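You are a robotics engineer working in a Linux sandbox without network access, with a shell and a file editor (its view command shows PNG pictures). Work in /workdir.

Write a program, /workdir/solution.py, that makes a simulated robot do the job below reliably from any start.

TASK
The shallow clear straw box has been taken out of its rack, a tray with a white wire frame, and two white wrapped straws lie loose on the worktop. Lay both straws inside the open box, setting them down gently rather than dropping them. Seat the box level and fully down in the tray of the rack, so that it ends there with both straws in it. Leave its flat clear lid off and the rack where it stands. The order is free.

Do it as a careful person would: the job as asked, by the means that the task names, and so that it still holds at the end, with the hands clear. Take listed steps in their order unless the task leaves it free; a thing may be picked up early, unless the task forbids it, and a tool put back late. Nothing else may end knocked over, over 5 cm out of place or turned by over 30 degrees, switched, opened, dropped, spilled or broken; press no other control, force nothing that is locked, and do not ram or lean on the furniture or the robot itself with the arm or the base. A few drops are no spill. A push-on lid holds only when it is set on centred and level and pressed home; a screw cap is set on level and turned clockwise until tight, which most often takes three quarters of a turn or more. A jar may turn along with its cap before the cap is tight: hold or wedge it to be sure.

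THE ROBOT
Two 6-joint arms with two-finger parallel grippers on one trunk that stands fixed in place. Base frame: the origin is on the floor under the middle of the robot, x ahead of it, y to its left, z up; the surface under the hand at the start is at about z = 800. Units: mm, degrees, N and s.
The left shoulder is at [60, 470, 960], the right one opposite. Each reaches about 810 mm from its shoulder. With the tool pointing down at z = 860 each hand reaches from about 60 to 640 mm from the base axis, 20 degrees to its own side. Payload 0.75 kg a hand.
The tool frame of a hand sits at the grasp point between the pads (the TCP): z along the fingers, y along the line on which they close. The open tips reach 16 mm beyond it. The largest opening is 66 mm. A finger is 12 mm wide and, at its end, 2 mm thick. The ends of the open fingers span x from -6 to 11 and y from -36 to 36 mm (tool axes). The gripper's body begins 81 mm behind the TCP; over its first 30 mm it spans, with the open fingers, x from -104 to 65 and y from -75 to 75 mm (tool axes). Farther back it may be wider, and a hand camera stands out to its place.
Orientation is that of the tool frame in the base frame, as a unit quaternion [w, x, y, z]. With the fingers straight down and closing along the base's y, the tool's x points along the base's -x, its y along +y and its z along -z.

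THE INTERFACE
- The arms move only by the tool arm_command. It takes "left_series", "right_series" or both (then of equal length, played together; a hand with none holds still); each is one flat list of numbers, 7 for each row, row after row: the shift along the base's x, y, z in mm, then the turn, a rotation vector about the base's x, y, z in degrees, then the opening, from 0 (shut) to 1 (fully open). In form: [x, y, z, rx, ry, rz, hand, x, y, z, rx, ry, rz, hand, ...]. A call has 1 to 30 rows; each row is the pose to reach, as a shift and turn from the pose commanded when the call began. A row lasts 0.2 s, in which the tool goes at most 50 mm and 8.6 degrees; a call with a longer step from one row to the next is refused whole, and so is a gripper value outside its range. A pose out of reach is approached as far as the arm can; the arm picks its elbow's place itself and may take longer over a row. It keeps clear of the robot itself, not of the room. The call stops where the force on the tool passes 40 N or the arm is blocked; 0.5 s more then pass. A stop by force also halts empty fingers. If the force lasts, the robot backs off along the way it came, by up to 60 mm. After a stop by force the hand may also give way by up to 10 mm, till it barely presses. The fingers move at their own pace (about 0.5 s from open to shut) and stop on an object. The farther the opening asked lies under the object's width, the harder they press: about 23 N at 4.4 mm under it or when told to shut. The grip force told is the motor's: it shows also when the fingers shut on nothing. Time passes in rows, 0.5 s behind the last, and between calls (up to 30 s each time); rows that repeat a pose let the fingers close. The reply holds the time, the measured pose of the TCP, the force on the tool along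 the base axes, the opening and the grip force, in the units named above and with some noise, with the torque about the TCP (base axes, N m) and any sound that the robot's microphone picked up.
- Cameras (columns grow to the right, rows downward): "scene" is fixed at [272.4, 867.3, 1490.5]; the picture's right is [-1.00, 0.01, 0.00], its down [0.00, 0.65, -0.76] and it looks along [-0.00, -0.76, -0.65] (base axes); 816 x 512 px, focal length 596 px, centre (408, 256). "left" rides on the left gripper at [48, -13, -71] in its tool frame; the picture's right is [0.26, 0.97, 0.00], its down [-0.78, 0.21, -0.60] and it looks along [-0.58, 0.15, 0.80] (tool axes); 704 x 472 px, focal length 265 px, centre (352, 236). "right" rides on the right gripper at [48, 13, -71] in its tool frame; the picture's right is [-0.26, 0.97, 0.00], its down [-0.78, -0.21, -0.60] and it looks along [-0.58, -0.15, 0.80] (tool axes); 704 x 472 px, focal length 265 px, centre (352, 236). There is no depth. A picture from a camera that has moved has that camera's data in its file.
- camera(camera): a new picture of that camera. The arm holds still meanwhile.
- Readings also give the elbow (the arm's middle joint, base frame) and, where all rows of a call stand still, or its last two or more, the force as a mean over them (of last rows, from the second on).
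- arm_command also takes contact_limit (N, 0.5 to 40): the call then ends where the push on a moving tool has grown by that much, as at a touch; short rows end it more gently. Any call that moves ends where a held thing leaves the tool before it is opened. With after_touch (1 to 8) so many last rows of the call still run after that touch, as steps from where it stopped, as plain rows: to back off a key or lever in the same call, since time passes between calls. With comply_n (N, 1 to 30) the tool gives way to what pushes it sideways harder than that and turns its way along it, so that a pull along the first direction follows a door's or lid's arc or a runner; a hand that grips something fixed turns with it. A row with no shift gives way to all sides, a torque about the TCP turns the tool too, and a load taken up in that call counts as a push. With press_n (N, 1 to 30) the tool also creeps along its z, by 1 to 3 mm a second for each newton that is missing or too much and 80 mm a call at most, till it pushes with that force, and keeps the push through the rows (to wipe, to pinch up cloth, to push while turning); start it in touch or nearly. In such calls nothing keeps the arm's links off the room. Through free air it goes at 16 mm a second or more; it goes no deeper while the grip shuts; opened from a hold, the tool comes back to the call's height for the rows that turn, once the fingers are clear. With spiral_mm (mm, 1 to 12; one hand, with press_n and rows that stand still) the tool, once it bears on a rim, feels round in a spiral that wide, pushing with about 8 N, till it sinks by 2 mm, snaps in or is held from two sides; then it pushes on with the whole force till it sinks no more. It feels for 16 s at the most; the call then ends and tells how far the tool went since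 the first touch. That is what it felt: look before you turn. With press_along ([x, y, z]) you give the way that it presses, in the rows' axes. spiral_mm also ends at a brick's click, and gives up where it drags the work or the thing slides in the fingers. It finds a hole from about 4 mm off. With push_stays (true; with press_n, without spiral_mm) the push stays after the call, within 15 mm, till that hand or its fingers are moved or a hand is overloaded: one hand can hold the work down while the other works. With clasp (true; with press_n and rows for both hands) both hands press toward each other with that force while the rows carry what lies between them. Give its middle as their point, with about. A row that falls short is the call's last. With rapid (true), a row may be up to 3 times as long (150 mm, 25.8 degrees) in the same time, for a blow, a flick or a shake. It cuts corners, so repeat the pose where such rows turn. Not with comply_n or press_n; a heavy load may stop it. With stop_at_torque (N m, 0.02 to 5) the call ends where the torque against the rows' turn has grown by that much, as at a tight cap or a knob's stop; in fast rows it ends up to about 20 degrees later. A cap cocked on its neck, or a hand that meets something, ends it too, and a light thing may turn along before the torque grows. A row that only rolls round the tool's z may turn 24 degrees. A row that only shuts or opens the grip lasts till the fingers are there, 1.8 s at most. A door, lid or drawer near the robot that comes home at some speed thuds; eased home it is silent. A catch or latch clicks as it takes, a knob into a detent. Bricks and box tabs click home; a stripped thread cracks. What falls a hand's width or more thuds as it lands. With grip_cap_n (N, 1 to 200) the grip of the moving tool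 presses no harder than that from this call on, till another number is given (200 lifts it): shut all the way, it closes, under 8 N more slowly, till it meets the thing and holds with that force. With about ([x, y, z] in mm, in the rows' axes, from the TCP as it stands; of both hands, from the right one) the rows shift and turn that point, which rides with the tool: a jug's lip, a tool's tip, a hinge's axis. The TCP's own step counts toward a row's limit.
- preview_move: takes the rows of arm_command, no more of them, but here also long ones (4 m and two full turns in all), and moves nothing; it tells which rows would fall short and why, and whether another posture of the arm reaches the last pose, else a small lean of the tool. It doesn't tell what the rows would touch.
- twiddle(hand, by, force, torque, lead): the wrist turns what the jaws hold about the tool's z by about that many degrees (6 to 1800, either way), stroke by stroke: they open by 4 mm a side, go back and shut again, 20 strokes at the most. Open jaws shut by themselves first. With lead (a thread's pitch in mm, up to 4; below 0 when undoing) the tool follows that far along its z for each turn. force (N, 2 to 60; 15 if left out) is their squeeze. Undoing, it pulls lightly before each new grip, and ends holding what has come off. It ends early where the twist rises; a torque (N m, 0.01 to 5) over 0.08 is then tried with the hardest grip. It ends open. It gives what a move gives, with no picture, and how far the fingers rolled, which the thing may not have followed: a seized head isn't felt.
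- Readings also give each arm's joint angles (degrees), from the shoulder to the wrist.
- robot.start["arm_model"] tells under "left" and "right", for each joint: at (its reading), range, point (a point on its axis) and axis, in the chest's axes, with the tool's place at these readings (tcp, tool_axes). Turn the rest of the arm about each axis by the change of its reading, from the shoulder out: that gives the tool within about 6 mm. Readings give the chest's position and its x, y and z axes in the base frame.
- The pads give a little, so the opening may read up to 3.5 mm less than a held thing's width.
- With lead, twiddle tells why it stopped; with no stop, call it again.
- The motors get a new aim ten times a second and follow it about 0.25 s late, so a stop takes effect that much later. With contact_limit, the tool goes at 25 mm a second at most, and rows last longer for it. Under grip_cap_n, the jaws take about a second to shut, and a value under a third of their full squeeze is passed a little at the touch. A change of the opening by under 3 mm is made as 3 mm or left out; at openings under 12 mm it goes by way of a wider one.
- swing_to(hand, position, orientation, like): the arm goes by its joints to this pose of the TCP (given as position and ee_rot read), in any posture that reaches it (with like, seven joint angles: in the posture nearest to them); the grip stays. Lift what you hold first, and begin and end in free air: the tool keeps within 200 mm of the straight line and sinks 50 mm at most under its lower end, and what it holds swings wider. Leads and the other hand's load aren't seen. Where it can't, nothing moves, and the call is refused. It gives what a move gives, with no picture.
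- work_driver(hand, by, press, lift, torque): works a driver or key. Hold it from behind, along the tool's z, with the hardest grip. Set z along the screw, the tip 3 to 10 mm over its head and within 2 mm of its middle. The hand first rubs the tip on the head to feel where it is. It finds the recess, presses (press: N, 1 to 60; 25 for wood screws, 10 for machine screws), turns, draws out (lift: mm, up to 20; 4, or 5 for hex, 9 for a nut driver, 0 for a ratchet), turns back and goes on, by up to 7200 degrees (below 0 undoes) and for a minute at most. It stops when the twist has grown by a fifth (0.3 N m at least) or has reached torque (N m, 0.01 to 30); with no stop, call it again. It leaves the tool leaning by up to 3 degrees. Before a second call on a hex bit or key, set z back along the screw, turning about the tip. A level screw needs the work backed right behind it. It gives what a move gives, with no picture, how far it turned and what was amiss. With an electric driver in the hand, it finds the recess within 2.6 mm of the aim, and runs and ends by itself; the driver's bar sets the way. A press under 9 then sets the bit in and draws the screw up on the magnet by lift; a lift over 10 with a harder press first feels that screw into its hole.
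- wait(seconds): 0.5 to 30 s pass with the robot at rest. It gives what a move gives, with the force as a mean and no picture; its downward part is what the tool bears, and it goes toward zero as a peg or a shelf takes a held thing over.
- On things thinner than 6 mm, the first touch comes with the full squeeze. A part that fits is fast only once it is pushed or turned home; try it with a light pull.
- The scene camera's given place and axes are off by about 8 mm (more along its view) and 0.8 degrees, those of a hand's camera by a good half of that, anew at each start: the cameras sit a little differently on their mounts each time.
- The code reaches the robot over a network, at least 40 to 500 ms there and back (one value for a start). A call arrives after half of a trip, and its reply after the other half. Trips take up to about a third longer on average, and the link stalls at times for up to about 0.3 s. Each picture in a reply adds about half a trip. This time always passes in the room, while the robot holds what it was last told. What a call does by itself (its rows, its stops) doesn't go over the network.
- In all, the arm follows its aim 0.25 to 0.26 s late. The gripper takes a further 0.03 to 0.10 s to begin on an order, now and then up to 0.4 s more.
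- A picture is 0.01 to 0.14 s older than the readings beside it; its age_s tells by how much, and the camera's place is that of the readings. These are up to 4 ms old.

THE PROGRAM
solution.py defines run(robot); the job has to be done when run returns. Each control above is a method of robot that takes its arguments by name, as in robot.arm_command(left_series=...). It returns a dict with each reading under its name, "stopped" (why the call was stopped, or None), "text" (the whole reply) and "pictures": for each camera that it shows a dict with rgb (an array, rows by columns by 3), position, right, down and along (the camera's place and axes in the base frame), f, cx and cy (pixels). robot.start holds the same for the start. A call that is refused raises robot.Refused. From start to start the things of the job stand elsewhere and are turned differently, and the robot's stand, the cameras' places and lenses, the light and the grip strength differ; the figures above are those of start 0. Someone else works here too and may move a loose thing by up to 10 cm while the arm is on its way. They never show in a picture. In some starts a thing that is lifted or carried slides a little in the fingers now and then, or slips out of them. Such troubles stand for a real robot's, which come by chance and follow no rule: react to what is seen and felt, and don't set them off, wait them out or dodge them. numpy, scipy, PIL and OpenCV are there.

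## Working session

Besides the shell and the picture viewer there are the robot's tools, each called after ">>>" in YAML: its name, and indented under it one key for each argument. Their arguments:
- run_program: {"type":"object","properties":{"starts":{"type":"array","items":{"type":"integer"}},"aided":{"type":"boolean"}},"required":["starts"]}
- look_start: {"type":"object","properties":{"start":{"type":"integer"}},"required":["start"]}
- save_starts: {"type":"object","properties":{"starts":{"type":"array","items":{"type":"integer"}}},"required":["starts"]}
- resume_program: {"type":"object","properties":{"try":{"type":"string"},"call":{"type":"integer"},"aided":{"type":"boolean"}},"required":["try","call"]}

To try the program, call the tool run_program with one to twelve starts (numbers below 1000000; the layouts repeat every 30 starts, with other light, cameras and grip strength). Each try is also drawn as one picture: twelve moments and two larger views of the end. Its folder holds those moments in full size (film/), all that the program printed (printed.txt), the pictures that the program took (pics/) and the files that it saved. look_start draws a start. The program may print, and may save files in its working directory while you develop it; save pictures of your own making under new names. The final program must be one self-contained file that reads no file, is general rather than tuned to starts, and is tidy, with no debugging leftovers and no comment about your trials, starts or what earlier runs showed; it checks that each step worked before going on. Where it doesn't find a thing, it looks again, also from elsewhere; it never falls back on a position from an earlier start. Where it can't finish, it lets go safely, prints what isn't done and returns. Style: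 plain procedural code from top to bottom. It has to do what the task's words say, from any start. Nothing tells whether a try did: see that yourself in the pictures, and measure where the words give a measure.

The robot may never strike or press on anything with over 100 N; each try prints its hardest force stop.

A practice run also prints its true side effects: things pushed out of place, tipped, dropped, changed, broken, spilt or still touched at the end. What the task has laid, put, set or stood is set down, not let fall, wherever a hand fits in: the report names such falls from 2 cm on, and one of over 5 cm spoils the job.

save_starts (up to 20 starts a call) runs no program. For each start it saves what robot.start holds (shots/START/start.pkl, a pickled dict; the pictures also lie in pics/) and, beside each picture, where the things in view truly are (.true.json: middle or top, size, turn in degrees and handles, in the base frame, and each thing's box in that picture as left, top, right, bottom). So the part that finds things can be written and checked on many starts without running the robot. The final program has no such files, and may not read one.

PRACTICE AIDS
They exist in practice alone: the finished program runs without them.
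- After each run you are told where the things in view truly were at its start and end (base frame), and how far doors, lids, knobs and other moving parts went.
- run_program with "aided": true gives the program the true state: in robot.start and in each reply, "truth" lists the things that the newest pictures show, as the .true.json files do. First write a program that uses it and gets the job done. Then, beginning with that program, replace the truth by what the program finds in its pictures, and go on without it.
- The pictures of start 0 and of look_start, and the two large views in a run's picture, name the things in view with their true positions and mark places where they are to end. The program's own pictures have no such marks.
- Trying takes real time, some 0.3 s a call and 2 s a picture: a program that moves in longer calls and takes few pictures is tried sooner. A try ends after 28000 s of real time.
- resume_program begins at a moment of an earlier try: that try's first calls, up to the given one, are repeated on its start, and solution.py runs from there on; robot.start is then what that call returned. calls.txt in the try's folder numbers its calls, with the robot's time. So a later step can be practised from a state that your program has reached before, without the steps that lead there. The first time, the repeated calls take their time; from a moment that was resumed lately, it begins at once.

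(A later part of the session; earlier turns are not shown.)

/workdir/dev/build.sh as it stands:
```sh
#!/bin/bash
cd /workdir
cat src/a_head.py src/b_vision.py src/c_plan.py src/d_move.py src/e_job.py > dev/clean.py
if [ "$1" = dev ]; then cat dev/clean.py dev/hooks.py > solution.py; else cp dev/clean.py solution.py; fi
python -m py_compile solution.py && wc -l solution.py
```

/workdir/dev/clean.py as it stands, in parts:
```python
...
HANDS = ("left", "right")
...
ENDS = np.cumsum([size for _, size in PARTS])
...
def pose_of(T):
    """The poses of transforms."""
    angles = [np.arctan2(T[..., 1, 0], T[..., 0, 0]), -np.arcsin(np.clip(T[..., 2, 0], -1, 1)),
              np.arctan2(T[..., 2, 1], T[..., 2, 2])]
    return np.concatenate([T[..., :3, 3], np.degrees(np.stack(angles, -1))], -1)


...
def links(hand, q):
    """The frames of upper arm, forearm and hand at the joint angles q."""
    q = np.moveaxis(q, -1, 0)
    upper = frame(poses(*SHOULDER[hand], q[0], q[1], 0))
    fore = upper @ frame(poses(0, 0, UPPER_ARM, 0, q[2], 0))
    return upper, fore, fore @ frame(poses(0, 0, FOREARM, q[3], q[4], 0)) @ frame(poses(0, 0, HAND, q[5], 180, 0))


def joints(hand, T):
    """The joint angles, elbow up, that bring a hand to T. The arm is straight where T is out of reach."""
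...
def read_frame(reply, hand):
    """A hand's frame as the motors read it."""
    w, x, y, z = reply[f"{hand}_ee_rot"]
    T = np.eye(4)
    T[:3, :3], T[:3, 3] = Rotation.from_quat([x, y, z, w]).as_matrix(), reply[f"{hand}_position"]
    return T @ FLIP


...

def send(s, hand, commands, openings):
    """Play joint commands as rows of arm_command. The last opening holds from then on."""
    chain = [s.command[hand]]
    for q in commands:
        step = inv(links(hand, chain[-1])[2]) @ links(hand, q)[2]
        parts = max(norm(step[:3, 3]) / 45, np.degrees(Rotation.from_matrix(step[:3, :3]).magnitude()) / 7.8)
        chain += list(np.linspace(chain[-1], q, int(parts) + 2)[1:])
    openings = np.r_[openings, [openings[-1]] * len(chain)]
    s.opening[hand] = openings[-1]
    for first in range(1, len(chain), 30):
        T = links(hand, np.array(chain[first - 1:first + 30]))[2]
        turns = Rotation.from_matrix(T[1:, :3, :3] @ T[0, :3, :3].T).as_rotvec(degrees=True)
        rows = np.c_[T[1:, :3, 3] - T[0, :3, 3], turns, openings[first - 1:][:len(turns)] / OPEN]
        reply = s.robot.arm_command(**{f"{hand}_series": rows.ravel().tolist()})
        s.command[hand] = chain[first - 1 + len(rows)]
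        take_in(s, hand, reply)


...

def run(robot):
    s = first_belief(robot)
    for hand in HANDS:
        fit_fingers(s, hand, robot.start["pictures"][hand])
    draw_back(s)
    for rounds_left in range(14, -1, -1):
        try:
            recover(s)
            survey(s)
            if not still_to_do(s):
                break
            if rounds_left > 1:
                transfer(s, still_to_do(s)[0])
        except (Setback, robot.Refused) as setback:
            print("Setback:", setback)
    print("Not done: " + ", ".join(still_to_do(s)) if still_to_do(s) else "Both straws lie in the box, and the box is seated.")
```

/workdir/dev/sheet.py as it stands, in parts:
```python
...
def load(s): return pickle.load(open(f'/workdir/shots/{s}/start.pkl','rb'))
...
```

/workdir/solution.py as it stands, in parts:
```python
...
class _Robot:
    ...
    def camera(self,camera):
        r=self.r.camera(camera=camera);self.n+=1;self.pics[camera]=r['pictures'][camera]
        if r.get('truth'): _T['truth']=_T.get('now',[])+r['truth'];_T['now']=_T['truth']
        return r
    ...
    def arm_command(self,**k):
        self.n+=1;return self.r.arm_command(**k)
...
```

```bash
cd /workdir && cp -r src src_v6 && export OMP_NUM_THREADS=1 OPENBLAS_NUM_THREADS=1 && python - <<'E'
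import pickle,numpy as np
np.set_printoptions(suppress=True,precision=1,linewidth=200)
exec(open('dev/clean.py').read())
S=pickle.load(open('runs/061_start1/sent.pkl','rb'))
for i,r in enumerate(S):
    if r['stopped']:
        print(i,r['hand'],r['t0'],r['t'],len(r['commands']),r['stopped'])
        print(pose_of(links(r['hand'],r['commands'])[2]))
r=[r for r in S if r['stopped']][1]
src=open('dev/clean.py').read()
src=src[:src.index('def run(robot)')]
src+='''
C0=np.array(%r);CM=np.array(%r)
def run(robot):
    st=robot.start
    s=SimpleNamespace(robot=robot,reply=st,x=np.zeros(ENDS[-1]),P=np.eye(ENDS[-1]),held={},q={},command={},trim={},opening={},adrift=set())
    for h in HANDS: s.q[h]=joints(h,read_frame(st,h));s.trim[h]=np.zeros((2,6));s.opening[h]=0;s.command[h]=C0
    for i in range(0,len(CM),5):
        robot.camera(camera='scene');r=robot.camera(camera='right')
        print(i,s.reply['right_opening'],s.reply['right_ft_force'],[(t['name'][:9],t.get('centre',t.get('top')),t.get('yaw'),t.get('tilt')) for t in r['truth'] if t['name'] in('clear straw box','cup rack')])
        try: send(s,'right',CM[i:i+5],[0])
        except Setback as e: print(e);break
    robot.camera(camera='scene');r=robot.camera(camera='right')
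    print([(t['name'][:9],t.get('centre',t.get('top')),t.get('yaw'),t.get('tilt')) for t in r['truth'] if t['name'] in('clear straw box','cup rack')])
'''%(r['c0'].tolist(),r['commands'].tolist())
open('solution.py','w').write(src)
E
```

```text
98 right 284.6 288.3 11 stopped in row 9 (right hand): the held thing left the tool; the commanded pose is now the measured one
[[430.  -16.6 892.6   0.6 -12.2   2.8]
 [411.1 -13.4 891.8   2.4 -12.3   2.8]
 [392.2  -9.8 890.8   4.9 -12.4   2.8]
 [373.2  -6.1 890.    7.4 -12.5   2.8]
 [354.3  -2.5 889.3   9.9 -12.7   2.8]
 [335.2   0.9 889.6  13.1 -12.7   2.9]
 [322.3   3.1 890.   15.2 -12.8   3. ]
 [315.9   4.2 890.2  16.3 -12.8   3.1]
 [315.9   4.2 890.2  16.3 -12.8   3.1]
 [315.9   4.2 890.2  16.3 -12.8   3.1]
 [317.4   3.2 882.4  16.  -12.2   2.4]]
112 right 376.7 385.3 35 stopped in row 1 (right hand): the held thing left the tool; the commanded pose is now the measured one
[[ 275.5 -104.6  886.9  -78.    17.9   -1.6]
 [ 264.5 -106.9  888.8  -78.3   17.7   -1.6]
 [ 253.3 -108.9  890.9  -78.7   17.6   -1.8]
 [ 242.  -110.9  892.9  -79.1   17.6   -1.9]
 [ 235.3 -118.1  892.5  -81.7   17.4   -2.1]
 [ 230.2 -127.3  891.1  -85.1   17.2   -2.3]
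 [ 225.1 -136.5  889.7  -88.5   16.9   -2.5]
 [ 220.1 -145.8  888.3  -91.9   16.7   -2.6]
 [ 215.  -155.   887.   -95.3   16.4   -2.8]
 [ 209.9 -164.2  885.7  -98.7   16.1   -2.9]
 [ 204.7 -173.5  884.4 -102.1   15.8   -2.9]
 [ 199.6 -182.8  883.1 -105.4   15.6   -3. ]
 [ 202.8 -194.5  884.  -107.1   15.5   -3.1]
 [ 204.3 -206.   884.8 -108.5   15.2   -3.4]
 [ 205.4 -217.7  885.6 -109.9   14.8   -3.7]
 [ 207.7 -228.2  886.7 -111.2   14.9   -3.9]
 [ 210.1 -239.   887.8 -112.5   14.9   -3.9]
 [ 212.5 -249.7  889.  -113.7   14.9   -4. ]
 [ 215.  -260.3  890.2 -115.    15.    -4. ]
 [ 217.5 -270.8  891.4 -116.2   15.1   -4.1]
 [ 221.8 -278.9  892.3 -116.9   15.2   -4.1]
 [ 236.3 -273.8  889.9 -115.3   15.2   -4.2]
 [ 247.7 -271.5  888.8 -113.6   15.4   -4.3]
 [ 259.3 -269.2  887.8 -111.8   15.7   -4.2]
 [ 270.9 -266.8  886.7 -110.1   16.    -4.2]
 [ 282.4 -264.5  885.7 -108.4   16.2   -4.1]
 [ 294.  -262.2  884.6 -106.7   16.5   -4.1]
 [ 305.5 -260.   883.6 -104.9   16.7   -4. ]
 [ 317.  -257.8  882.6 -103.2   17.    -3.9]
 [ 328.5 -255.5  881.5 -101.4   17.2   -3.8]
 [ 336.1 -254.1  880.8 -100.2   17.3   -3.8]
 [ 339.9 -253.3  880.5  -99.7   17.4   -3.7]
 [ 339.9 -253.3  880.5  -99.7   17.4   -3.7]
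 [ 339.9 -253.3  880.5  -99.7   17.4   -3.7]
 [ 339.7 -253.6  883.6  -99.2   17.7   -2.9]]
```

>>> resume_program:
  try: "061_start1"
  call: 159
  aided: true

```text
start 1: the program ran to its end; ended at 390 s after 23 calls; force stops 0; side effects: cup rack was pushed out of place; straw box is still touched; picture: runs/062_start1/film.png
truly, at the start (base frame, mm): wrapped straw middle [376.0, 146.0, 803.0], turned 175.0 degrees; clear straw box middle [435.0, -68.0, 820.0], turned 91.0 degrees; wrapped straw middle [439.0, 173.0, 803.0], turned 17.0 degrees; cup rack top [425.0, -230.0, 804.0], turned -96.0 degrees; cup rack middle [447.0, -232.0, 904.0], turned -96.0 degrees; bottle cap middle [671.0, 299.0, 954.0], turned -20.0 degrees; sesame oil bottle middle [616.0, 341.0, 870.0], turned -30.0 degrees; vinegar bottle middle [671.0, 299.0, 880.0], turned -20.0 degrees; bottle cap middle [663.0, 356.0, 930.0], turned -50.0 degrees; chilli oil bottle middle [663.0, 356.0, 877.0], turned -50.0 degrees; bottle cap middle [731.0, 313.0, 981.0], turned 2.0 degrees
truly, at the end (base frame, mm): wrapped straw middle [432.0, -220.0, 816.0], turned -119.0 degrees; clear straw box middle [421.0, -229.0, 830.0], turned 85.0 degrees; wrapped straw middle [429.0, -238.0, 816.0], turned -117.0 degrees; cup rack top [511.0, -395.0, 804.0], turned -47.0 degrees; cup rack middle [527.0, -380.0, 904.0], turned -47.0 degrees; glove box middle [450.0, 550.0, 821.0], turned -90.0 degrees; straw box lid middle [330.0, -650.0, 802.0], turned -90.0 degrees; blue colander middle [653.0, -549.0, 860.0], turned -90.0 degrees
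truly, parts that move: turntable tray turns from 0 (shut) to 360 (open) degrees: -0 at the start, -0 to -0 on the way, -0 at the end
0 2.3 [3.8, 5.0, -2.6] [('clear str', [352.0, -51.0, 827.0], 105.0, 5), ('cup rack', [425.0, -230.0, 804.0], -96.0, None), ('cup rack', [447.0, -232.0, 904.0], -96.0, 0)]
5 2.3 [9.6, 11.5, -2.8] [('clear str', [309.0, -70.0, 832.0], 101.0, 7), ('cup rack', [425.0, -230.0, 804.0], -96.0, None), ('cup rack', [447.0, -232.0, 904.0], -96.0, 0)]
10 2.8 [8.5, 11.4, -1.9] [('clear str', [292.0, -129.0, 831.0], 88.0, 7), ('cup rack', [427.0, -264.0, 804.0], -84.0, None), ('cup rack', [449.0, -262.0, 904.0], -84.0, 0)]
15 2.3 [4.3, 12.3, -5.7] [('clear str', [291.0, -200.0, 833.0], 77.0, 8), ('cup rack', [442.0, -325.0, 804.0], -63.0, None), ('cup rack', [462.0, -315.0, 904.0], -63.0, 0)]
20 2.3 [6.7, 10.6, -4.7] [('clear str', [303.0, -266.0, 836.0], 69.0, 11), ('cup rack', [468.0, -360.0, 804.0], -46.0, None), ('cup rack', [484.0, -344.0, 904.0], -46.0, 0)]
25 2.3 [-10.9, -5.4, -1.3] [('clear str', [354.0, -261.0, 834.0], 73.0, 9), ('cup rack', [496.0, -373.0, 804.0], -38.0, None), ('cup rack', [509.0, -356.0, 904.0], -38.0, 0)]
30 2.3 [-13.9, -2.6, -0.9] [('clear str', [408.0, -232.0, 830.0], 84.0, 7), ('cup rack', [509.0, -394.0, 804.0], -41.0, None), ('cup rack', [523.0, -378.0, 904.0], -41.0, 0)]
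[('clear str', [421.0, -229.0, 830.0], 85.0, 6), ('cup rack', [511.0, -395.0, 804.0], -47.0, None), ('cup rack', [527.0, -380.0, 904.0], -47.0, 0)]
```

```bash
cd /workdir && for d in runs/0[2-6]*_start*; do if [ -f $d/trace.txt ] && grep -q "CHOOSE box (" $d/trace.txt; then echo "== $d"; grep -E "CHOOSE box \(|^     box .*(right|left) |left the tool" $d/trace.txt | cut -c1-170; fi; done | tail -120
```

```text
== runs/023_start15
CHOOSE box ('2.0', 'right', array([58.7,  3. , 35. , 90. , -0. ,  0. ]), array([ 343.1, -285.9,  804.1,   93.1,    0.2,    0.1])) 0.9s
     box    sl- [ 344.2 -285.9  830.2   92.3   -0.5   -0.2] right t55/0.5 ERR [ 3.2  4.   1.2 -0.7  0. ]
== runs/024_start0
CHOOSE box ('14.5', 'right', array([-30.6, -87.7,  32.7, 180. ,  30. ,   0. ]), array([442.9, -75.9, 804.4,  79.8,  -0.1,   0.1])) 1.3s
CHOOSE box ('6.5', 'left', array([-58.7,  -3. ,  35. , -90. ,  -0. ,   0. ]), array([295.4, 143.6, 800. ,  -3. ,   0. ,   0. ])) 1.1s
     box    s-r [294.4 145.  820.1  -3.5   0.5   0.1] left t101/0.6 ERR [ 1.6  1.9  1.1 -0.5  0. ]
CHOOSE box ('5.3', 'right', array([-58.7,  24.6,  35.7,  90. , -30. ,   0. ]), array([442.8, -76.6, 804.3,  79.9,   0. ,   0.2])) 1.0s
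CHOOSE box ('5.6', 'right', array([-58.7,  24.6,  35.7,  90. , -30. ,   0. ]), array([442.7, -76.8, 804.4,  79.9,   0.1,   0.2])) 0.7s
CHOOSE box ('6.4', 'right', array([-58.7,  24.6,  35.7,  90. , -30. ,   0. ]), array([442.7, -76.6, 804.4,  79.9,   0.1,   0.2])) 0.7s
CHOOSE box ('5.1', 'right', array([-58.7,  24.6,  35.7,  90. , -30. ,   0. ]), array([442.7, -77.2, 804.3,  79.9,  -0. ,   0.2])) 0.8s
== runs/024_start19
CHOOSE box ('2.5', 'right', array([-58.7,   3. ,  35. ,  90. ,  -0. ,   0. ]), array([ 306.2, -217. ,  803.9,  -26.8,    0.7,   -0.2])) 1.0s
     box    --- [ 306.9 -218.5  816.1  -28.9    3.4   -0.9] right t22/0.5 ERR [ 2.  -3.7  5.1 -1.9  4. ]
     box    sl- [ 305.5 -218.5  828.9  -25.     0.4   -0.7] right t44/0.6 ERR [-0.3 -4.4  2.9  0.   4. ]
CHOOSE box ('2.3', 'right', array([-58.7,   3. ,  35. ,  90. ,  -0. ,   0. ]), array([ 266.8, -413.3,  804.4,   -9.6,    0.5,    0.2])) 0.8s
CHOOSE box ('2.3', 'right', array([ 58.7,  -3. ,  35. , -90. ,  -0. ,   0. ]), array([ 266.6, -414.3,  804.2,  170.3,   -0.4,   -0.2])) 0.9s
     box    sl- [ 263.8 -412.2  827.   170.7   -0.6   -0.2] right t83/0.7 ERR [ 4.  -1.3 -0.   0.7  0. ]
== runs/024_start22
CHOOSE box ('16.8', 'right', array([-58.7,  50.4,  35.7, -90. , -30. ,  -0. ]), array([ 316.3, -148.3,  804.7,   88.9,    0.2,   -0.5])) 4.6s
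CHOOSE box ('4.9', 'left', array([ 58.7,  -3. ,  35. , -90. ,  -0. ,   0. ]), array([359.8,  63.9, 800. ,  47.6,   0. ,   0. ])) 1.0s
     box    s-r [359.4  63.4 820.3  47.9  -1.2   0.5] left t95/0.7 ERR [2.2 3.  0.3 0.9 1. ]
CHOOSE box ('6.3', 'right', array([-58.7,   3. ,  35. ,  90. ,  -0. ,   0. ]), array([ 316.6, -148.2,  804.9,   88.8,    0.1,   -0.4])) 4.6s
   ! move Setback('the right arm was stopped: stopped in row 9 (right hand): the held thing left the tool; the commanded pose is now the measured one')
CHOOSE box ('7.0', 'right', array([-58.7,  28. ,  35. ,  90. ,  -0. ,   0. ]), array([ 316.4, -148.4,  805.2,   88.9,    0.1,   -0.3])) 4.5s
     box    sl- [ 321.5 -148.5  831.5   88.7   -0.1   -1.4] right t80/0.6 ERR [ 7.   3.5 -1.5  0.7  2. ]
     box    sl- [ 312.5 -152.4  829.2   90.2   -0.6   -2.1] right t91/0.8 ERR [ 5.8  2.4 -0.8  0.2  1. ]
== runs/024_start7
   ! move Setback('the left arm was stopped: stopped in row 9 (left hand): the held thing left the tool; the commanded pose is now the measured one')
CHOOSE box ('4.3', 'left', array([29.5, 87.7, 34. ,  0. , 15. ,  0. ]), array([ 362. , -126.2,  803.4,   90.4,   -0.2,    0.1])) 0.8s
CHOOSE box ('4.2', 'left', array([ 58.7, -24.6,  35.7, -90. , -30. ,  -0. ]), array([ 362. , -126.2,  803.5,   90.4,   -0.2,    0.2])) 0.8s
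     box    --r [ 364.2 -125.3  824.2   90.3   -2.    -0.3] left t48/0.5 ERR [  0.2 -12.    0.2   0.3   3. ]
== runs/030_start0
CHOOSE box ('11.5', 'left', array([58.7, 55.6, 32.7, 90. , 30. , -0. ]), array([443.9, -77.3, 804.7,  79.8,   0. ,   0.1])) 0.7s
CHOOSE box ('6.6', 'left', array([-58.7,  -3. ,  35. , -90. ,  -0. ,   0. ]), array([311.5, 124.5, 800. , -29.5,   0. ,   0. ])) 1.1s
     box    s-r [311.3 124.2 830.3 -29.7   1.   -0.1] left t46/0.4 | t123/0.6 ERR [ 1.6  1.   0.3 -0.7  1. ]
CHOOSE box ('6.0', 'right', array([ 58.7,  24.6,  35.7,  90. , -30. ,   0. ]), array([ 443.7,  -76.9,  804.7, -100. ,   -0.1,   -0.1])) 1.6s
     box    sl- [ 445.8  -75.9  840.1 -101.     0.5   -0.5] right t20/0.4 | t55/0.6 ERR [ 1.9  0.9  0.1 -1.   0. ]
== runs/030_start19
CHOOSE box ('3.9', 'right', array([-58.7,   3. ,  35. ,  90. ,  -0. ,   0. ]), array([ 309.7, -218.8,  804.4,  -26.8,    0.5,   -0.1])) 0.8s
     box    sl- [ 308.6 -217.8  835.2  -28.3    1.7    0. ] right t54/0.6 | t92/0.6 ERR [ 4.1 -2.1  1.2 -0.3  1. ]
== runs/030_start2
CHOOSE box ('4.3', 'right', array([-58.7,   3. ,  35. ,  90. ,  -0. ,   0. ]), array([ 336.7, -214.1,  804.6,    7.4,    0. ,    0.1])) 1.5s
     box    --- [ 340.2 -219.8  837.     7.3   -2.9   -9.5] right t20/0.4 | t27/0.6 ERR [ 1.8 -4.7 -3.3 -0.7  1. ]
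     box    sl- [ 332.7 -206.3  843.9    7.8    2.9   10. ] right t22/0.4 | t58/0.6 ERR [-1.9  0.4  1.6 -1.2 10. ]
     box    sl- [ 336.2 -214.2  837.     7.8    0.     1.3] right t16/0.3 | t65/0.6 ERR [-1.7  1.3 -0.  -0.2  0. ]
== runs/030_start22
CHOOSE box ('12.8', 'right', array([-58.7,  54.5,  34. ,  90. ,  15. ,   0. ]), array([ 314.3, -148.5,  805. ,   88.6,    0.5,   -0.2])) 2.3s
CHOOSE box ('6.2', 'left', array([ 58.7,  -3. ,  35. , -90. ,  -0. ,   0. ]), array([294. ,  68.7, 800. ,  32. ,   0. ,   0. ])) 1.0s
CHOOSE box ('9.7', 'left', array([58.7, 55.6, 32.7, 90. , 30. , -0. ]), array([ 314.2, -148.4,  805.1,   88.7,    0.5,   -0.1])) 2.1s
CHOOSE box ('6.1', 'left', array([ 58.7,  -3. ,  35. , -90. ,  -0. ,   0. ]), array([319.7,  85.3, 800. ,  63.9,   0. ,   0. ])) 0.9s
CHOOSE box ('16.1', 'right', array([-58.7,  48.7,  35.6, -90. , -15. ,  -0. ]), array([ 313.9, -148.2,  805.2,   88.6,    0.5,    0. ])) 3.0s
CHOOSE box ('6.8', 'left', array([ 58.7,  -3. ,  35. , -90. ,  -0. ,   0. ]), array([308.4,  79.3, 800. ,  14.9,   0. ,   0. ])) 1.0s
CHOOSE box ('13.4', 'right', array([-58.7,  54.5,  34. ,  90. ,  15. ,   0. ]), array([ 313.8, -148.1,  805.2,   88.6,    0.4,    0.1])) 3.8s
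CHOOSE box ('6.3', 'left', array([ 58.7,  -3. ,  35. , -90. ,  -0. ,   0. ]), array([293.2,  54.3, 800. ,  55.3,   0. ,   0. ])) 0.9s
     box    --r [288.2  53.6 835.6  56.3   0.3   0.1] left t5/0.1 | t79/0.7 ERR [-1.7  1.6  1.6  1.3  0. ]
CHOOSE box ('8.1', 'right', array([-58.7,  28. ,  35. ,  90. ,  -0. ,   0. ]), array([ 312.7, -148.3,  805.3,   88.5,    0.4,    0.2])) 5.3s
     box    sl- [ 313.  -145.9  837.7   87.3    0.1    5.8] right t36/0.6 | t58/0.7 ERR [ 4.   5.   1.6 -0.7  4. ]
     box    sl- [ 310.6 -145.4  843.6   88.7   -0.4   -0.5] right t30/0.4 | t54/0.7 ERR [ 1.4  7.4  4.6 -0.3  2. ]
== runs/030_start3
CHOOSE box ('7.5', 'left', array([58.7, 55.6, 32.7, 90. , 30. , -0. ]), array([ 402.7, -133.2,  804.7,   76.7,    0.4,   -0.3])) 0.8s
CHOOSE box ('5.8', 'left', array([ 58.7,  -3. ,  35. , -90. ,  -0. ,   0. ]), array([330.5,  81.7, 800. ,  54. ,   0. ,   0. ])) 1.0s
     box    s-r [330.7  80.4 835.5  54.3   0.3  -0.3] left t49/0.5 | t125/0.7 ERR [1.7 4.5 0.5 0.3 0. ]
CHOOSE box ('4.7', 'right', array([-58.7,   3. ,  35. ,  90. ,  -0. ,   0. ]), array([ 402.9, -133.3,  804.8,   76.8,    0.4,   -0.3])) 0.9s
     box    -l- [ 403.5 -135.6  837.9   77.9    0.2   -2.1] right t23/0.5 | t62/0.7 ERR [ 2.8  3.6 -0.1  1.9  1. ]
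== runs/030_start7
CHOOSE box ('3.8', 'left', array([ 58.7, -24.6,  35.7, -90. , -30. ,  -0. ]), array([ 355.2, -115. ,  804.2,   90.5,   -0.2,    0.6])) 0.8s
   ! move Setback('the left arm was stopped: stopped in row 8 (left hand): the held thing left the tool; the commanded pose is now the measured one')
CHOOSE box ('3.8', 'left', array([ 58.7, -24.6,  35.7, -90. , -30. ,  -0. ]), array([ 355.1, -115.2,  804.2,   90.5,   -0.2,    0.6])) 0.8s
   ! move Setback('the left arm was stopped: stopped in row 6 (left hand): the held thing left the tool; the commanded pose is now the measured one')
== runs/061_start0
CHOOSE box ('6.7', 'left', array([-58.7,  -3. ,  35. , -90. ,  -0. ,   0. ]), array([299.4, 111.3, 800. , -68.5,   0. ,   0. ])) 0.9s
     box    slr [299.  110.8 833.4 -69.1   0.5   0.2] left t251/0.9 ERR [ 1.1  1.7  0.4 -1.1  1. ]
CHOOSE box ('4.9', 'right', array([ 58.7, -28. ,  35. , -90. ,  -0. ,   0. ]), array([ 442.9,  -76. ,  804.4, -100. ,   -0.1,   -0.2])) 2.3s
     box    slr [ 443.3  -74.   838.8 -100.2    0.1   -0.8] right t211/0.9 ERR [ 1.5  1.9  0.8 -0.2  0. ]
== runs/061_start1
CHOOSE box ('7.2', 'right', array([-58.7,  49.6,  35.7,  90. , -30. ,   0. ]), array([ 426.2, -233.6,  804.4,   83.9,   -0.1,    0.1])) 2.4s
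CHOOSE box ('6.5', 'right', array([-58.7,   1.3,  35.6,  90. , -15. ,  -0. ]), array([329.3, -44.3, 800. , -71.8,   0. ,   0. ])) 1.1s
   ! move Setback('the right arm was stopped: stopped in row 9 (right hand): the held thing left the tool; the commanded pose is now the measured one')
CHOOSE box ('5.1', 'right', array([ 29.5, -87.7,  34. ,  -0. ,  15. ,   0. ]), array([ 425.9, -233.2,  804.1,  -96.3,    0.1,   -0. ])) 1.7s
   ! move Setback('the right arm was stopped: stopped in row 1 (right hand): the held thing left the tool; the commanded pose is now the measured one')
== runs/061_start20
CHOOSE box ('4.5', 'right', array([58.7,  3. , 35. , 90. , -0. ,  0. ]), array([ 304.3, -197.8,  803.7,   14.4,   -0.4,    0.2])) 0.8s
     box    sl- [ 305.9 -197.2  838.3   14.9   -0.4    0.8] right t115/0.8 ERR [ 2.8 -0.5  0.2  0.9  1. ]
== runs/061_start4
CHOOSE box ('8.9', 'right', array([-58.7,   4.5,  34. ,  90. ,  15. ,   0. ]), array([ 336.4, -213.1,  804.6,   88.2,   -0.2,    0.1])) 4.7s
CHOOSE box ('5.8', 'left', array([ 58.7,  -3. ,  35. , -90. ,  -0. ,   0. ]), array([384.6,  60.8, 800. ,  52. ,   0. ,   0. ])) 1.0s
     box    s-r [384.9  61.6 832.3  51.9  -0.3   0.1] left t290/1.0 ERR [-0.2  0.5 -0.7 -0.1  0. ]
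CHOOSE box ('7.2', 'right', array([-58.7,   3. ,  35. ,  90. ,  -0. ,   0. ]), array([ 336.6, -213.3,  804.7,   88.2,   -0.2,    0. ])) 4.6s
     box    slr [ 334.9 -215.4  838.9   88.    -0.1   -0.7] right t205/1.0 ERR [ 1.6 -0.5  0.9  0.   0. ]
== runs/061_start5
CHOOSE box ('3.8', 'right', array([58.7,  3. , 35. , 90. , -0. ,  0. ]), array([ 335.8, -270.7,  804.4,   93.4,    0.1,   -0.3])) 0.8s
     box    sl- [ 336.3 -269.6  838.7   93.2   -0.5   -0.1] right t168/0.9 ERR [5.3 0.2 0.7 0.2 1. ]
== runs/061_start7
CHOOSE box ('3.8', 'left', array([-58.7,  24.6,  35.7,  90. , -30. ,   0. ]), array([ 356.7, -114.1,  803.9,  -89.5,    0.1,   -0.5])) 0.8s
     box    slr [ 356.8 -113.   839.5  -89.8    1.7    0.4] left t197/1.0 ERR [-4.4 -2.6  1.5 -0.8  0. ]
```

```bash
cd /workdir && ls runs/062_start1/pics | head -30 && python - <<'E'
import cv2,glob,numpy as np
f=sorted(glob.glob('/workdir/runs/062_start1/pics/*.png'))
a=[cv2.imread(x) for x in f if 'scene' in x][:3];b=[cv2.imread(x) for x in f if 'right' in x][:3]
a=[cv2.resize(x,(704,442)) for x in a]
cv2.imwrite('/workdir/dev/v.png',np.vstack([np.hstack(a[:2]),np.hstack(b[:2])]))
E
```

```text
190_scene.json
190_scene.png
191_right.json
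191_right.png
193_scene.json
193_scene.png
194_right.json
194_right.png
196_scene.json
196_scene.png
197_right.json
197_right.png
199_scene.json
199_scene.png
200_right.json
200_right.png
202_scene.json
202_scene.png
203_right.json
203_right.png
205_scene.json
205_scene.png
206_right.json
206_right.png
208_scene.json
208_scene.png
209_right.json
209_right.png
211_scene.json
211_scene.png
```

View /workdir/dev/v.png

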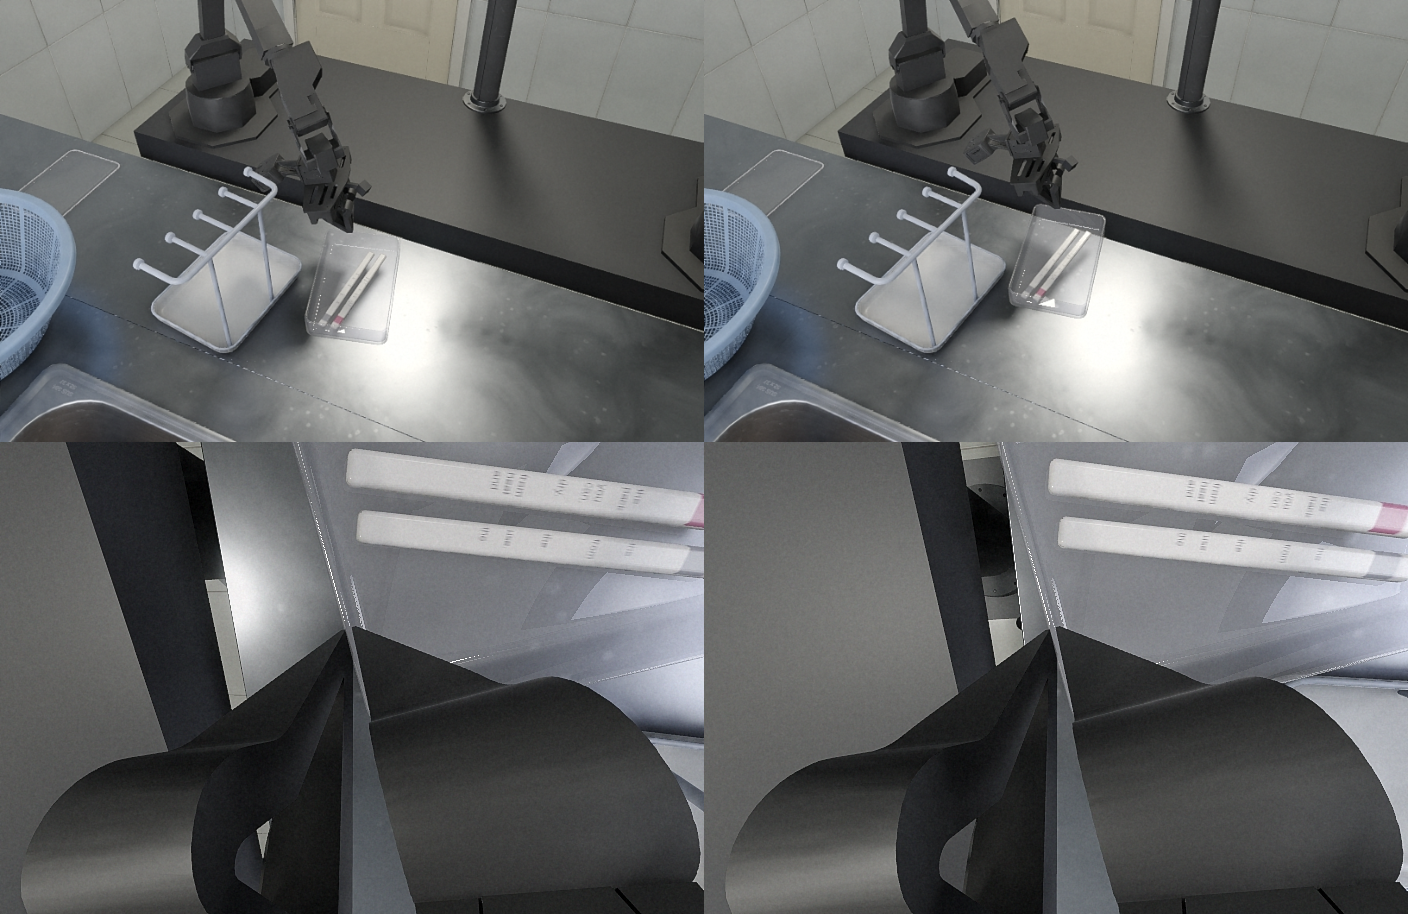

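```bash
cd /workdir && export OMP_NUM_THREADS=1 OPENBLAS_NUM_THREADS=1 && python - <<'E'
src='''
def run(robot):
    def show(tag,r0):
        r=robot.camera(camera='right')
        print(tag,r0['right_position'],r0['right_opening'],r0['right_grasp_force'],[(t.get('centre',t.get('top')),t.get('yaw'),t.get('tilt')) for t in r['truth'] if t['name'] in('clear straw box',)])
    show('start',robot.start)
    for i in range(12):
        r=robot.arm_command(right_series=[0,0,5,0,0,0,0]);show(i,r)
        if r['stopped']: print(r['stopped']);break
    for i in range(3):
        r=robot.wait(seconds=3);show('w',r)
'''
open('solution.py','w').write(src)
E
```

```text
(no output)
```

>>> resume_program:
  try: "061_start1"
  call: 158
  aided: true

```text
start 1: the program ran to its end; ended at 396 s after 31 calls; force stops 0; side effects: straw box is still touched; picture: runs/063_start1/film.png
truly, at the start (base frame, mm): wrapped straw middle [376.0, 146.0, 803.0], turned 175.0 degrees; clear straw box middle [435.0, -68.0, 820.0], turned 91.0 degrees; wrapped straw middle [439.0, 173.0, 803.0], turned 17.0 degrees; cup rack top [425.0, -230.0, 804.0], turned -96.0 degrees; cup rack middle [447.0, -232.0, 904.0], turned -96.0 degrees; bottle cap middle [671.0, 299.0, 954.0], turned -20.0 degrees; sesame oil bottle middle [616.0, 341.0, 870.0], turned -30.0 degrees; vinegar bottle middle [671.0, 299.0, 880.0], turned -20.0 degrees; bottle cap middle [663.0, 356.0, 930.0], turned -50.0 degrees; chilli oil bottle middle [663.0, 356.0, 877.0], turned -50.0 degrees; bottle cap middle [731.0, 313.0, 981.0], turned 2.0 degrees
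truly, at the end (base frame, mm): wrapped straw middle [353.0, -46.0, 847.0], turned -97.0 degrees; clear straw box middle [355.0, -52.0, 860.0], turned 103.0 degrees; wrapped straw middle [357.0, -64.0, 847.0], turned -97.0 degrees; cup rack top [425.0, -230.0, 804.0], turned -96.0 degrees; cup rack middle [447.0, -232.0, 904.0], turned -96.0 degrees; glove box middle [450.0, 550.0, 821.0], turned -90.0 degrees
truly, parts that move: turntable tray turns from 0 (shut) to 360 (open) degrees: -0 at the start, -0 to -0 on the way, -0 at the end
start [279.1, -107.5, 838.3] 2.3 21.1 [([353.0, -50.0, 820.0], 104.0, 0)]
0 [278.6, -108.1, 838.3] 2.3 21.2 [([353.0, -51.0, 820.0], 104.0, 0)]
1 [277.7, -109.5, 839.6] 2.3 21.1 [([352.0, -53.0, 821.0], 104.0, 1)]
2 [277.3, -110.7, 842.8] 2.3 21.0 [([352.0, -54.0, 823.0], 104.0, 1)]
3 [278.3, -109.5, 848.6] 3.5 0.1 [([353.0, -53.0, 820.0], 104.0, 0)]
4 [277.5, -110.4, 852.9] 2.3 21.1 [([352.0, -55.0, 822.0], 104.0, 1)]
5 [277.2, -110.4, 858.2] 2.3 21.3 [([352.0, -55.0, 827.0], 104.0, 1)]
6 [277.5, -109.8, 863.2] 2.3 20.4 [([353.0, -54.0, 832.0], 104.0, 2)]
7 [277.8, -109.9, 868.0] 2.3 20.6 [([353.0, -54.0, 837.0], 103.0, 2)]
8 [278.3, -109.5, 873.1] 2.3 20.7 [([353.0, -54.0, 842.0], 103.0, 2)]
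9 [278.1, -109.1, 877.7] 2.3 21.0 [([354.0, -54.0, 847.0], 103.0, 2)]
10 [278.5, -109.1, 883.3] 2.3 21.5 [([354.0, -54.0, 852.0], 103.0, 2)]
11 [278.0, -109.2, 887.0] 2.3 21.1 [([354.0, -54.0, 856.0], 103.0, 2)]
w [278.5, -108.8, 888.5] 2.3 20.7 [([354.0, -54.0, 857.0], 103.0, 2)]
w [279.0, -108.2, 889.9] 2.3 20.7 [([355.0, -53.0, 859.0], 103.0, 1)]
w [279.4, -107.8, 890.7] 2.3 21.4 [([355.0, -53.0, 860.0], 103.0, 1)]
```

```bash
cd /workdir && export OMP_NUM_THREADS=1 OPENBLAS_NUM_THREADS=1 && dev/build.sh dev && cat dev/lk.py | head -60 && cat dev/rp.py && python dev/lk.py 61s1:19slr; grep -h -A4 "LOOK 0 " runs/061*/trace.txt | cut -c1-170
```

```text
1342 solution.py
import sys,time,pickle,glob,copy; sys.path.insert(0,'/workdir/dev')
from sheet import sheet
exec(''.join(open('/workdir/src/'+f+'.py').read() for f in ('a_head','b_vision','c_plan','d_move','e_job')))
np.set_printoptions(suppress=True,linewidth=220,precision=1)
def rundir(r):
    a,_,b=str(r).partition('s'); return sorted(glob.glob('/workdir/runs/%03d_start%s'%(int(a),b or '*')))[0]
def looks(r): return pickle.load(open(rundir(r)+'/looks.pkl','rb'))
def pics(L): return {c:{**p,'rgb':cv2.imdecode(p['rgb'],1)[...,::-1].copy()} for c,p in L['pics'].items()}
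def state(L,when='before'):
    s=SimpleNamespace(**{"amiss":set(),**copy.deepcopy(L[when])});P=pics(L)
    s.robot=SimpleNamespace(camera=lambda camera:{'pictures':P});return s
COL={'rack':(0,200,255),'box':(0,255,0),'first straw':(255,0,0),'second straw':(255,0,255),'left':(255,255,0),'right':(255,255,0)}
def drawfit(im,s,v,n,x,col,txt='',k=1,o=(0,0)):
    e=outline(inv(camera_frame(s,v.camera,x))@place(s,n,x),EDGES[kind(n)])[0];e=e[e[...,2].min(1)>15];uv=(pixels(v,e)+.5-o)*k-.5
    for a,b in uv:
        if max(np.abs(a).max(),np.abs(b).max())>1e4: continue
        a,b=a+(b-a)*.3,a+(b-a)*.7;cv2.line(im,(a*16).astype(int),(b*16).astype(int),col,1,cv2.LINE_AA,4)
    if len(uv) and txt:cv2.putText(im,txt,uv[0,0].astype(int),0,.45,col,1,cv2.LINE_AA)
def shot(L,c,s=None,draw=True,focus=None):
    s=s or state(L,'after');p=pics(L)[c];v=make_view(s,c,p);im=p['rgb'];k,o=1,(0,0)
    if focus:
        m=pixels(v,carry(inv(camera_frame(s,c,s.x))@place(s,focus),np.array([[0,0,15.]])))[0];k=3 if c=='scene' else 2
        w,h=704//k,472//k;o=np.clip(m-[w/2,h/2],0,[im.shape[1]-w,im.shape[0]-h]).astype(int)
        im=cv2.resize(im[o[1]:o[1]+h,o[0]:o[0]+w],None,fx=k,fy=k,interpolation=cv2.INTER_CUBIC)
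    im=np.ascontiguousarray(im)
    if draw:
        for n in s.known: drawfit(im,s,v,n,s.x,COL[n],k=k,o=o)
    return im
if __name__=='__main__':
    A=sys.argv[1:];draw='-n' not in A;focus=next((a[2:] for a in A if a.startswith('-f')),None)
    focus={'1':STRAWS[0],'2':STRAWS[1]}.get(focus,focus);ims=[];lab=[]
    for a in A:
        if a[0]=='-': continue
        r,items=a.split(':');LL=looks(r)
        for it in items.split(','):
            i=int(it.rstrip('lrs'));L=LL[i]
            for c in L['cameras']:
                if it[-1].isdigit() or c[0] in it: ims.append(shot(L,c,draw=draw,focus=focus));lab.append('%s %d %s'%(r,i,c))
    sheet(ims,2 if len(ims)<7 else 3,'/workdir/dev/v.png',lab,1 if len(ims)<7 else .75)
"""replay looks offline: rp.py [-t] RUN i j ...   (-t: make a let-go thing's prior tight)"""
import sys; sys.path.insert(0,'/workdir/dev')
import lk; from lk import *
import os; os.chdir('/tmp')
G=vars(lk); exec(open('/workdir/dev/hooks.py').read().replace("open('trace.txt','w')","sys.stdout"),G)
A=[a for a in sys.argv[1:] if a[0]!='-']
r=A[0];LL=looks(r);ims=[];lab=[]
for i in map(int,A[1:]):
    L=LL[i];s=state(L);P=pics(L)
    if '-t' in sys.argv:
        for n in s.known:
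            if n not in s.held and s.P[AT[n],AT[n]][2,2]>8: s.x,s.P=reset(s.x,s.P,n,s.x[AT[n]],[3,3,.5,2,.4,.4])
    s.robot=G['_Robot'](SimpleNamespace(start=None,Refused=None,camera=lambda camera:{'pictures':P,'truth':L['truth']}))
    G['look'](s,[c for c in L['cameras'] if c!='scene'],L['hunt'])
    f=next((a[2:] for a in sys.argv if a.startswith('-f')),0)
    if f!=0:
        for c in L['cameras']: ims.append(shot(L,c,s,focus={'1':STRAWS[0],'2':STRAWS[1]}.get(f,f or None)));lab.append('%s %d %s'%(r,i,c))
if ims: sheet(ims,2 if len(ims)<7 else 3,'/workdir/dev/v.png',lab,1 if len(ims)<7 else .75)
#8 LOOK 0 ['scene', 'left', 'right'] hunt ['rack', 'box', 'first straw', 'second straw'] 16.3s
     rack   slr [ 443.9  -72.3  800.3 -100.1    0.4   -0.1]  [147 67] | t408/1.0 [392 162 136] ERR [ 0.9  2.7  0.3 -0.1  0. ]
     box    slr [452.  153.3 799.9   2.1   0.3   0.3]  [143 62 27] | t269/1.0 [254 81 0] ERR [ 2.1  2.2 -0.1 -0.9  0. ]
     first  sl- [273.1 242.  800.  -58.2  -0.1  -0.1]  [40] | t103/1.0 [91] ERR [ 2.1  2.   0.  -0.2  0. ]
     second sl- [441.9 388.7 799.7  11.6   0.    0.1]  [39] | t98/1.0 [86] ERR [ 2.9  1.7 -0.3  0.6  0. ]
--
#7 LOOK 0 ['scene', 'left', 'right'] hunt ['rack', 'box', 'first straw', 'second straw'] 19.0s
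     rack   slr [ 424.6 -229.   800.3  -96.1    0.1   -0.1]  [151 86] | t429/1.0 [413 180 162] ERR [-0.4  0.9  0.3 -0.1  0. ]
     box    slr [433.7 -67.3 799.6 -88.6  -0.1  -0.3]  [54 38 16] | [161 97 85] ERR [-1.2  0.8 -0.4  0.4  0. ]
     first  slr [437.3 173.8 800.2  16.6  -0.1   0.1]  [28] | t122/1.0 [113 76 68] ERR [-1.7  0.8  0.2 -0.4  0. ]
     second sl- [375.3 147.2 800.1  -4.9  -0.    0.4]  [24] | t88/1.0 [76] ERR [-0.7  1.2  0.1  0.1  0. ]
--
#7 LOOK 0 ['scene', 'left', 'right'] hunt ['rack', 'box', 'first straw', 'second straw'] 17.5s
     rack   slr [ 301.7 -198.7  800.4   14.4   -0.2    0.3]  [210 88] | t342/1.0 [326 187 74] ERR [ 1.7 -0.7  0.4  0.4  0. ]
     box    slr [389.1  50.8 799.3 -88.9  -0.1  -0.1]  [62 52 44] | t257/1.0 [242 125 89] ERR [ 0.1 -1.2 -0.7  0.1  0. ]
     first  sl- [353.9 250.8 800.   62.9  -0.    0. ]  [35] | t105/1.0 [92 4 -9] ERR [-1.1 -0.2  0.  -0.1  0. ]
     second sl- [276.5 163.4 800.3  70.2  -0.   -0. ]  [33] | t92/1.0 [83 0] ERR [-0.5 -0.6  0.3  0.2  0. ]
--
#7 LOOK 0 ['scene', 'left', 'right'] hunt ['rack', 'box', 'first straw', 'second straw'] 17.2s
     rack   slr [ 336.8 -208.3  800.5  -91.9    0.6   -0.1]  [163 41] | t395/1.0 [378 152 117] ERR [1.8 1.7 0.5 0.1 0. ]
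     box    slr [409.1   3.9 799.3  87.1  -0.2  -0.3]  [131 130] | t332/1.0 [317 89 47] ERR [-0.   1.8 -0.7  0.1  0. ]
     first  sl- [280.6 246.8 800.  -62.7   0.1   0.1]  [36] | t97/1.0 [85] ERR [-0.4  2.8  0.   0.3  0. ]
     second slr [396.7 150.1 800.3 -86.4   0.1   0.1]  [35] | t116/1.0 [104 55] ERR [-0.3  2.1  0.3 -0.4  0. ]
--
#7 LOOK 0 ['scene', 'left', 'right'] hunt ['rack', 'box', 'first straw', 'second straw'] 15.8s
     rack   slr [ 336.6 -270.7  800.2   93.1   -0.2   -0.4]  [146 71] | t333/1.0 [314 165 55] ERR [ 6.6  3.3  0.2 -0.9  0. ]
     box    s-r [287.7 -42.1 800.1   8.7  -0.5  -0.1]  [122 64] | t153/1.0 [138 61 22] ERR [ 6.5  3.9  0.1 -0.3  0. ]
     first  sl- [326.  194.2 800.1  52.   -0.    0.5]  [41] | t105/1.0 [92] ERR [ 7.   5.2  0.1 -0.   0. ]
     second slr [388.1 112.7 799.6  88.3  -0.2  -0. ]  [39] | t107/1.0 [99] ERR [ 7.1  5.7 -0.4  0.3  0. ]
--
#7 LOOK 0 ['scene', 'left', 'right'] hunt ['rack', 'box', 'first straw', 'second straw'] 18.1s
     rack   slr [ 356.9 -117.4  799.8   90.5   -0.2    0.3]  [181 73 68] | t356/1.0 [342 130 69] ERR [-4.  -3.5 -0.2 -0.5  0. ]
     box    slr [393.7  36.9 800.3 -90.4   0.2  -0.2]  [69 62 30] | t210/1.0 [195 96 94] ERR [-6.3 -3.2  0.3 -0.4  0. ]
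     first  sl- [314.  296.5 799.6  13.3  -0.   -0. ]  [39] | t100/1.0 [89] ERR [-3.  -2.5 -0.4  0.3  0. ]
     second slr [431.3 142.7 800.4 -90.4   0.    0.5]  [15] | [73 72 23] ERR [-2.8 -3.3  0.4 -0.4  0. ]
```

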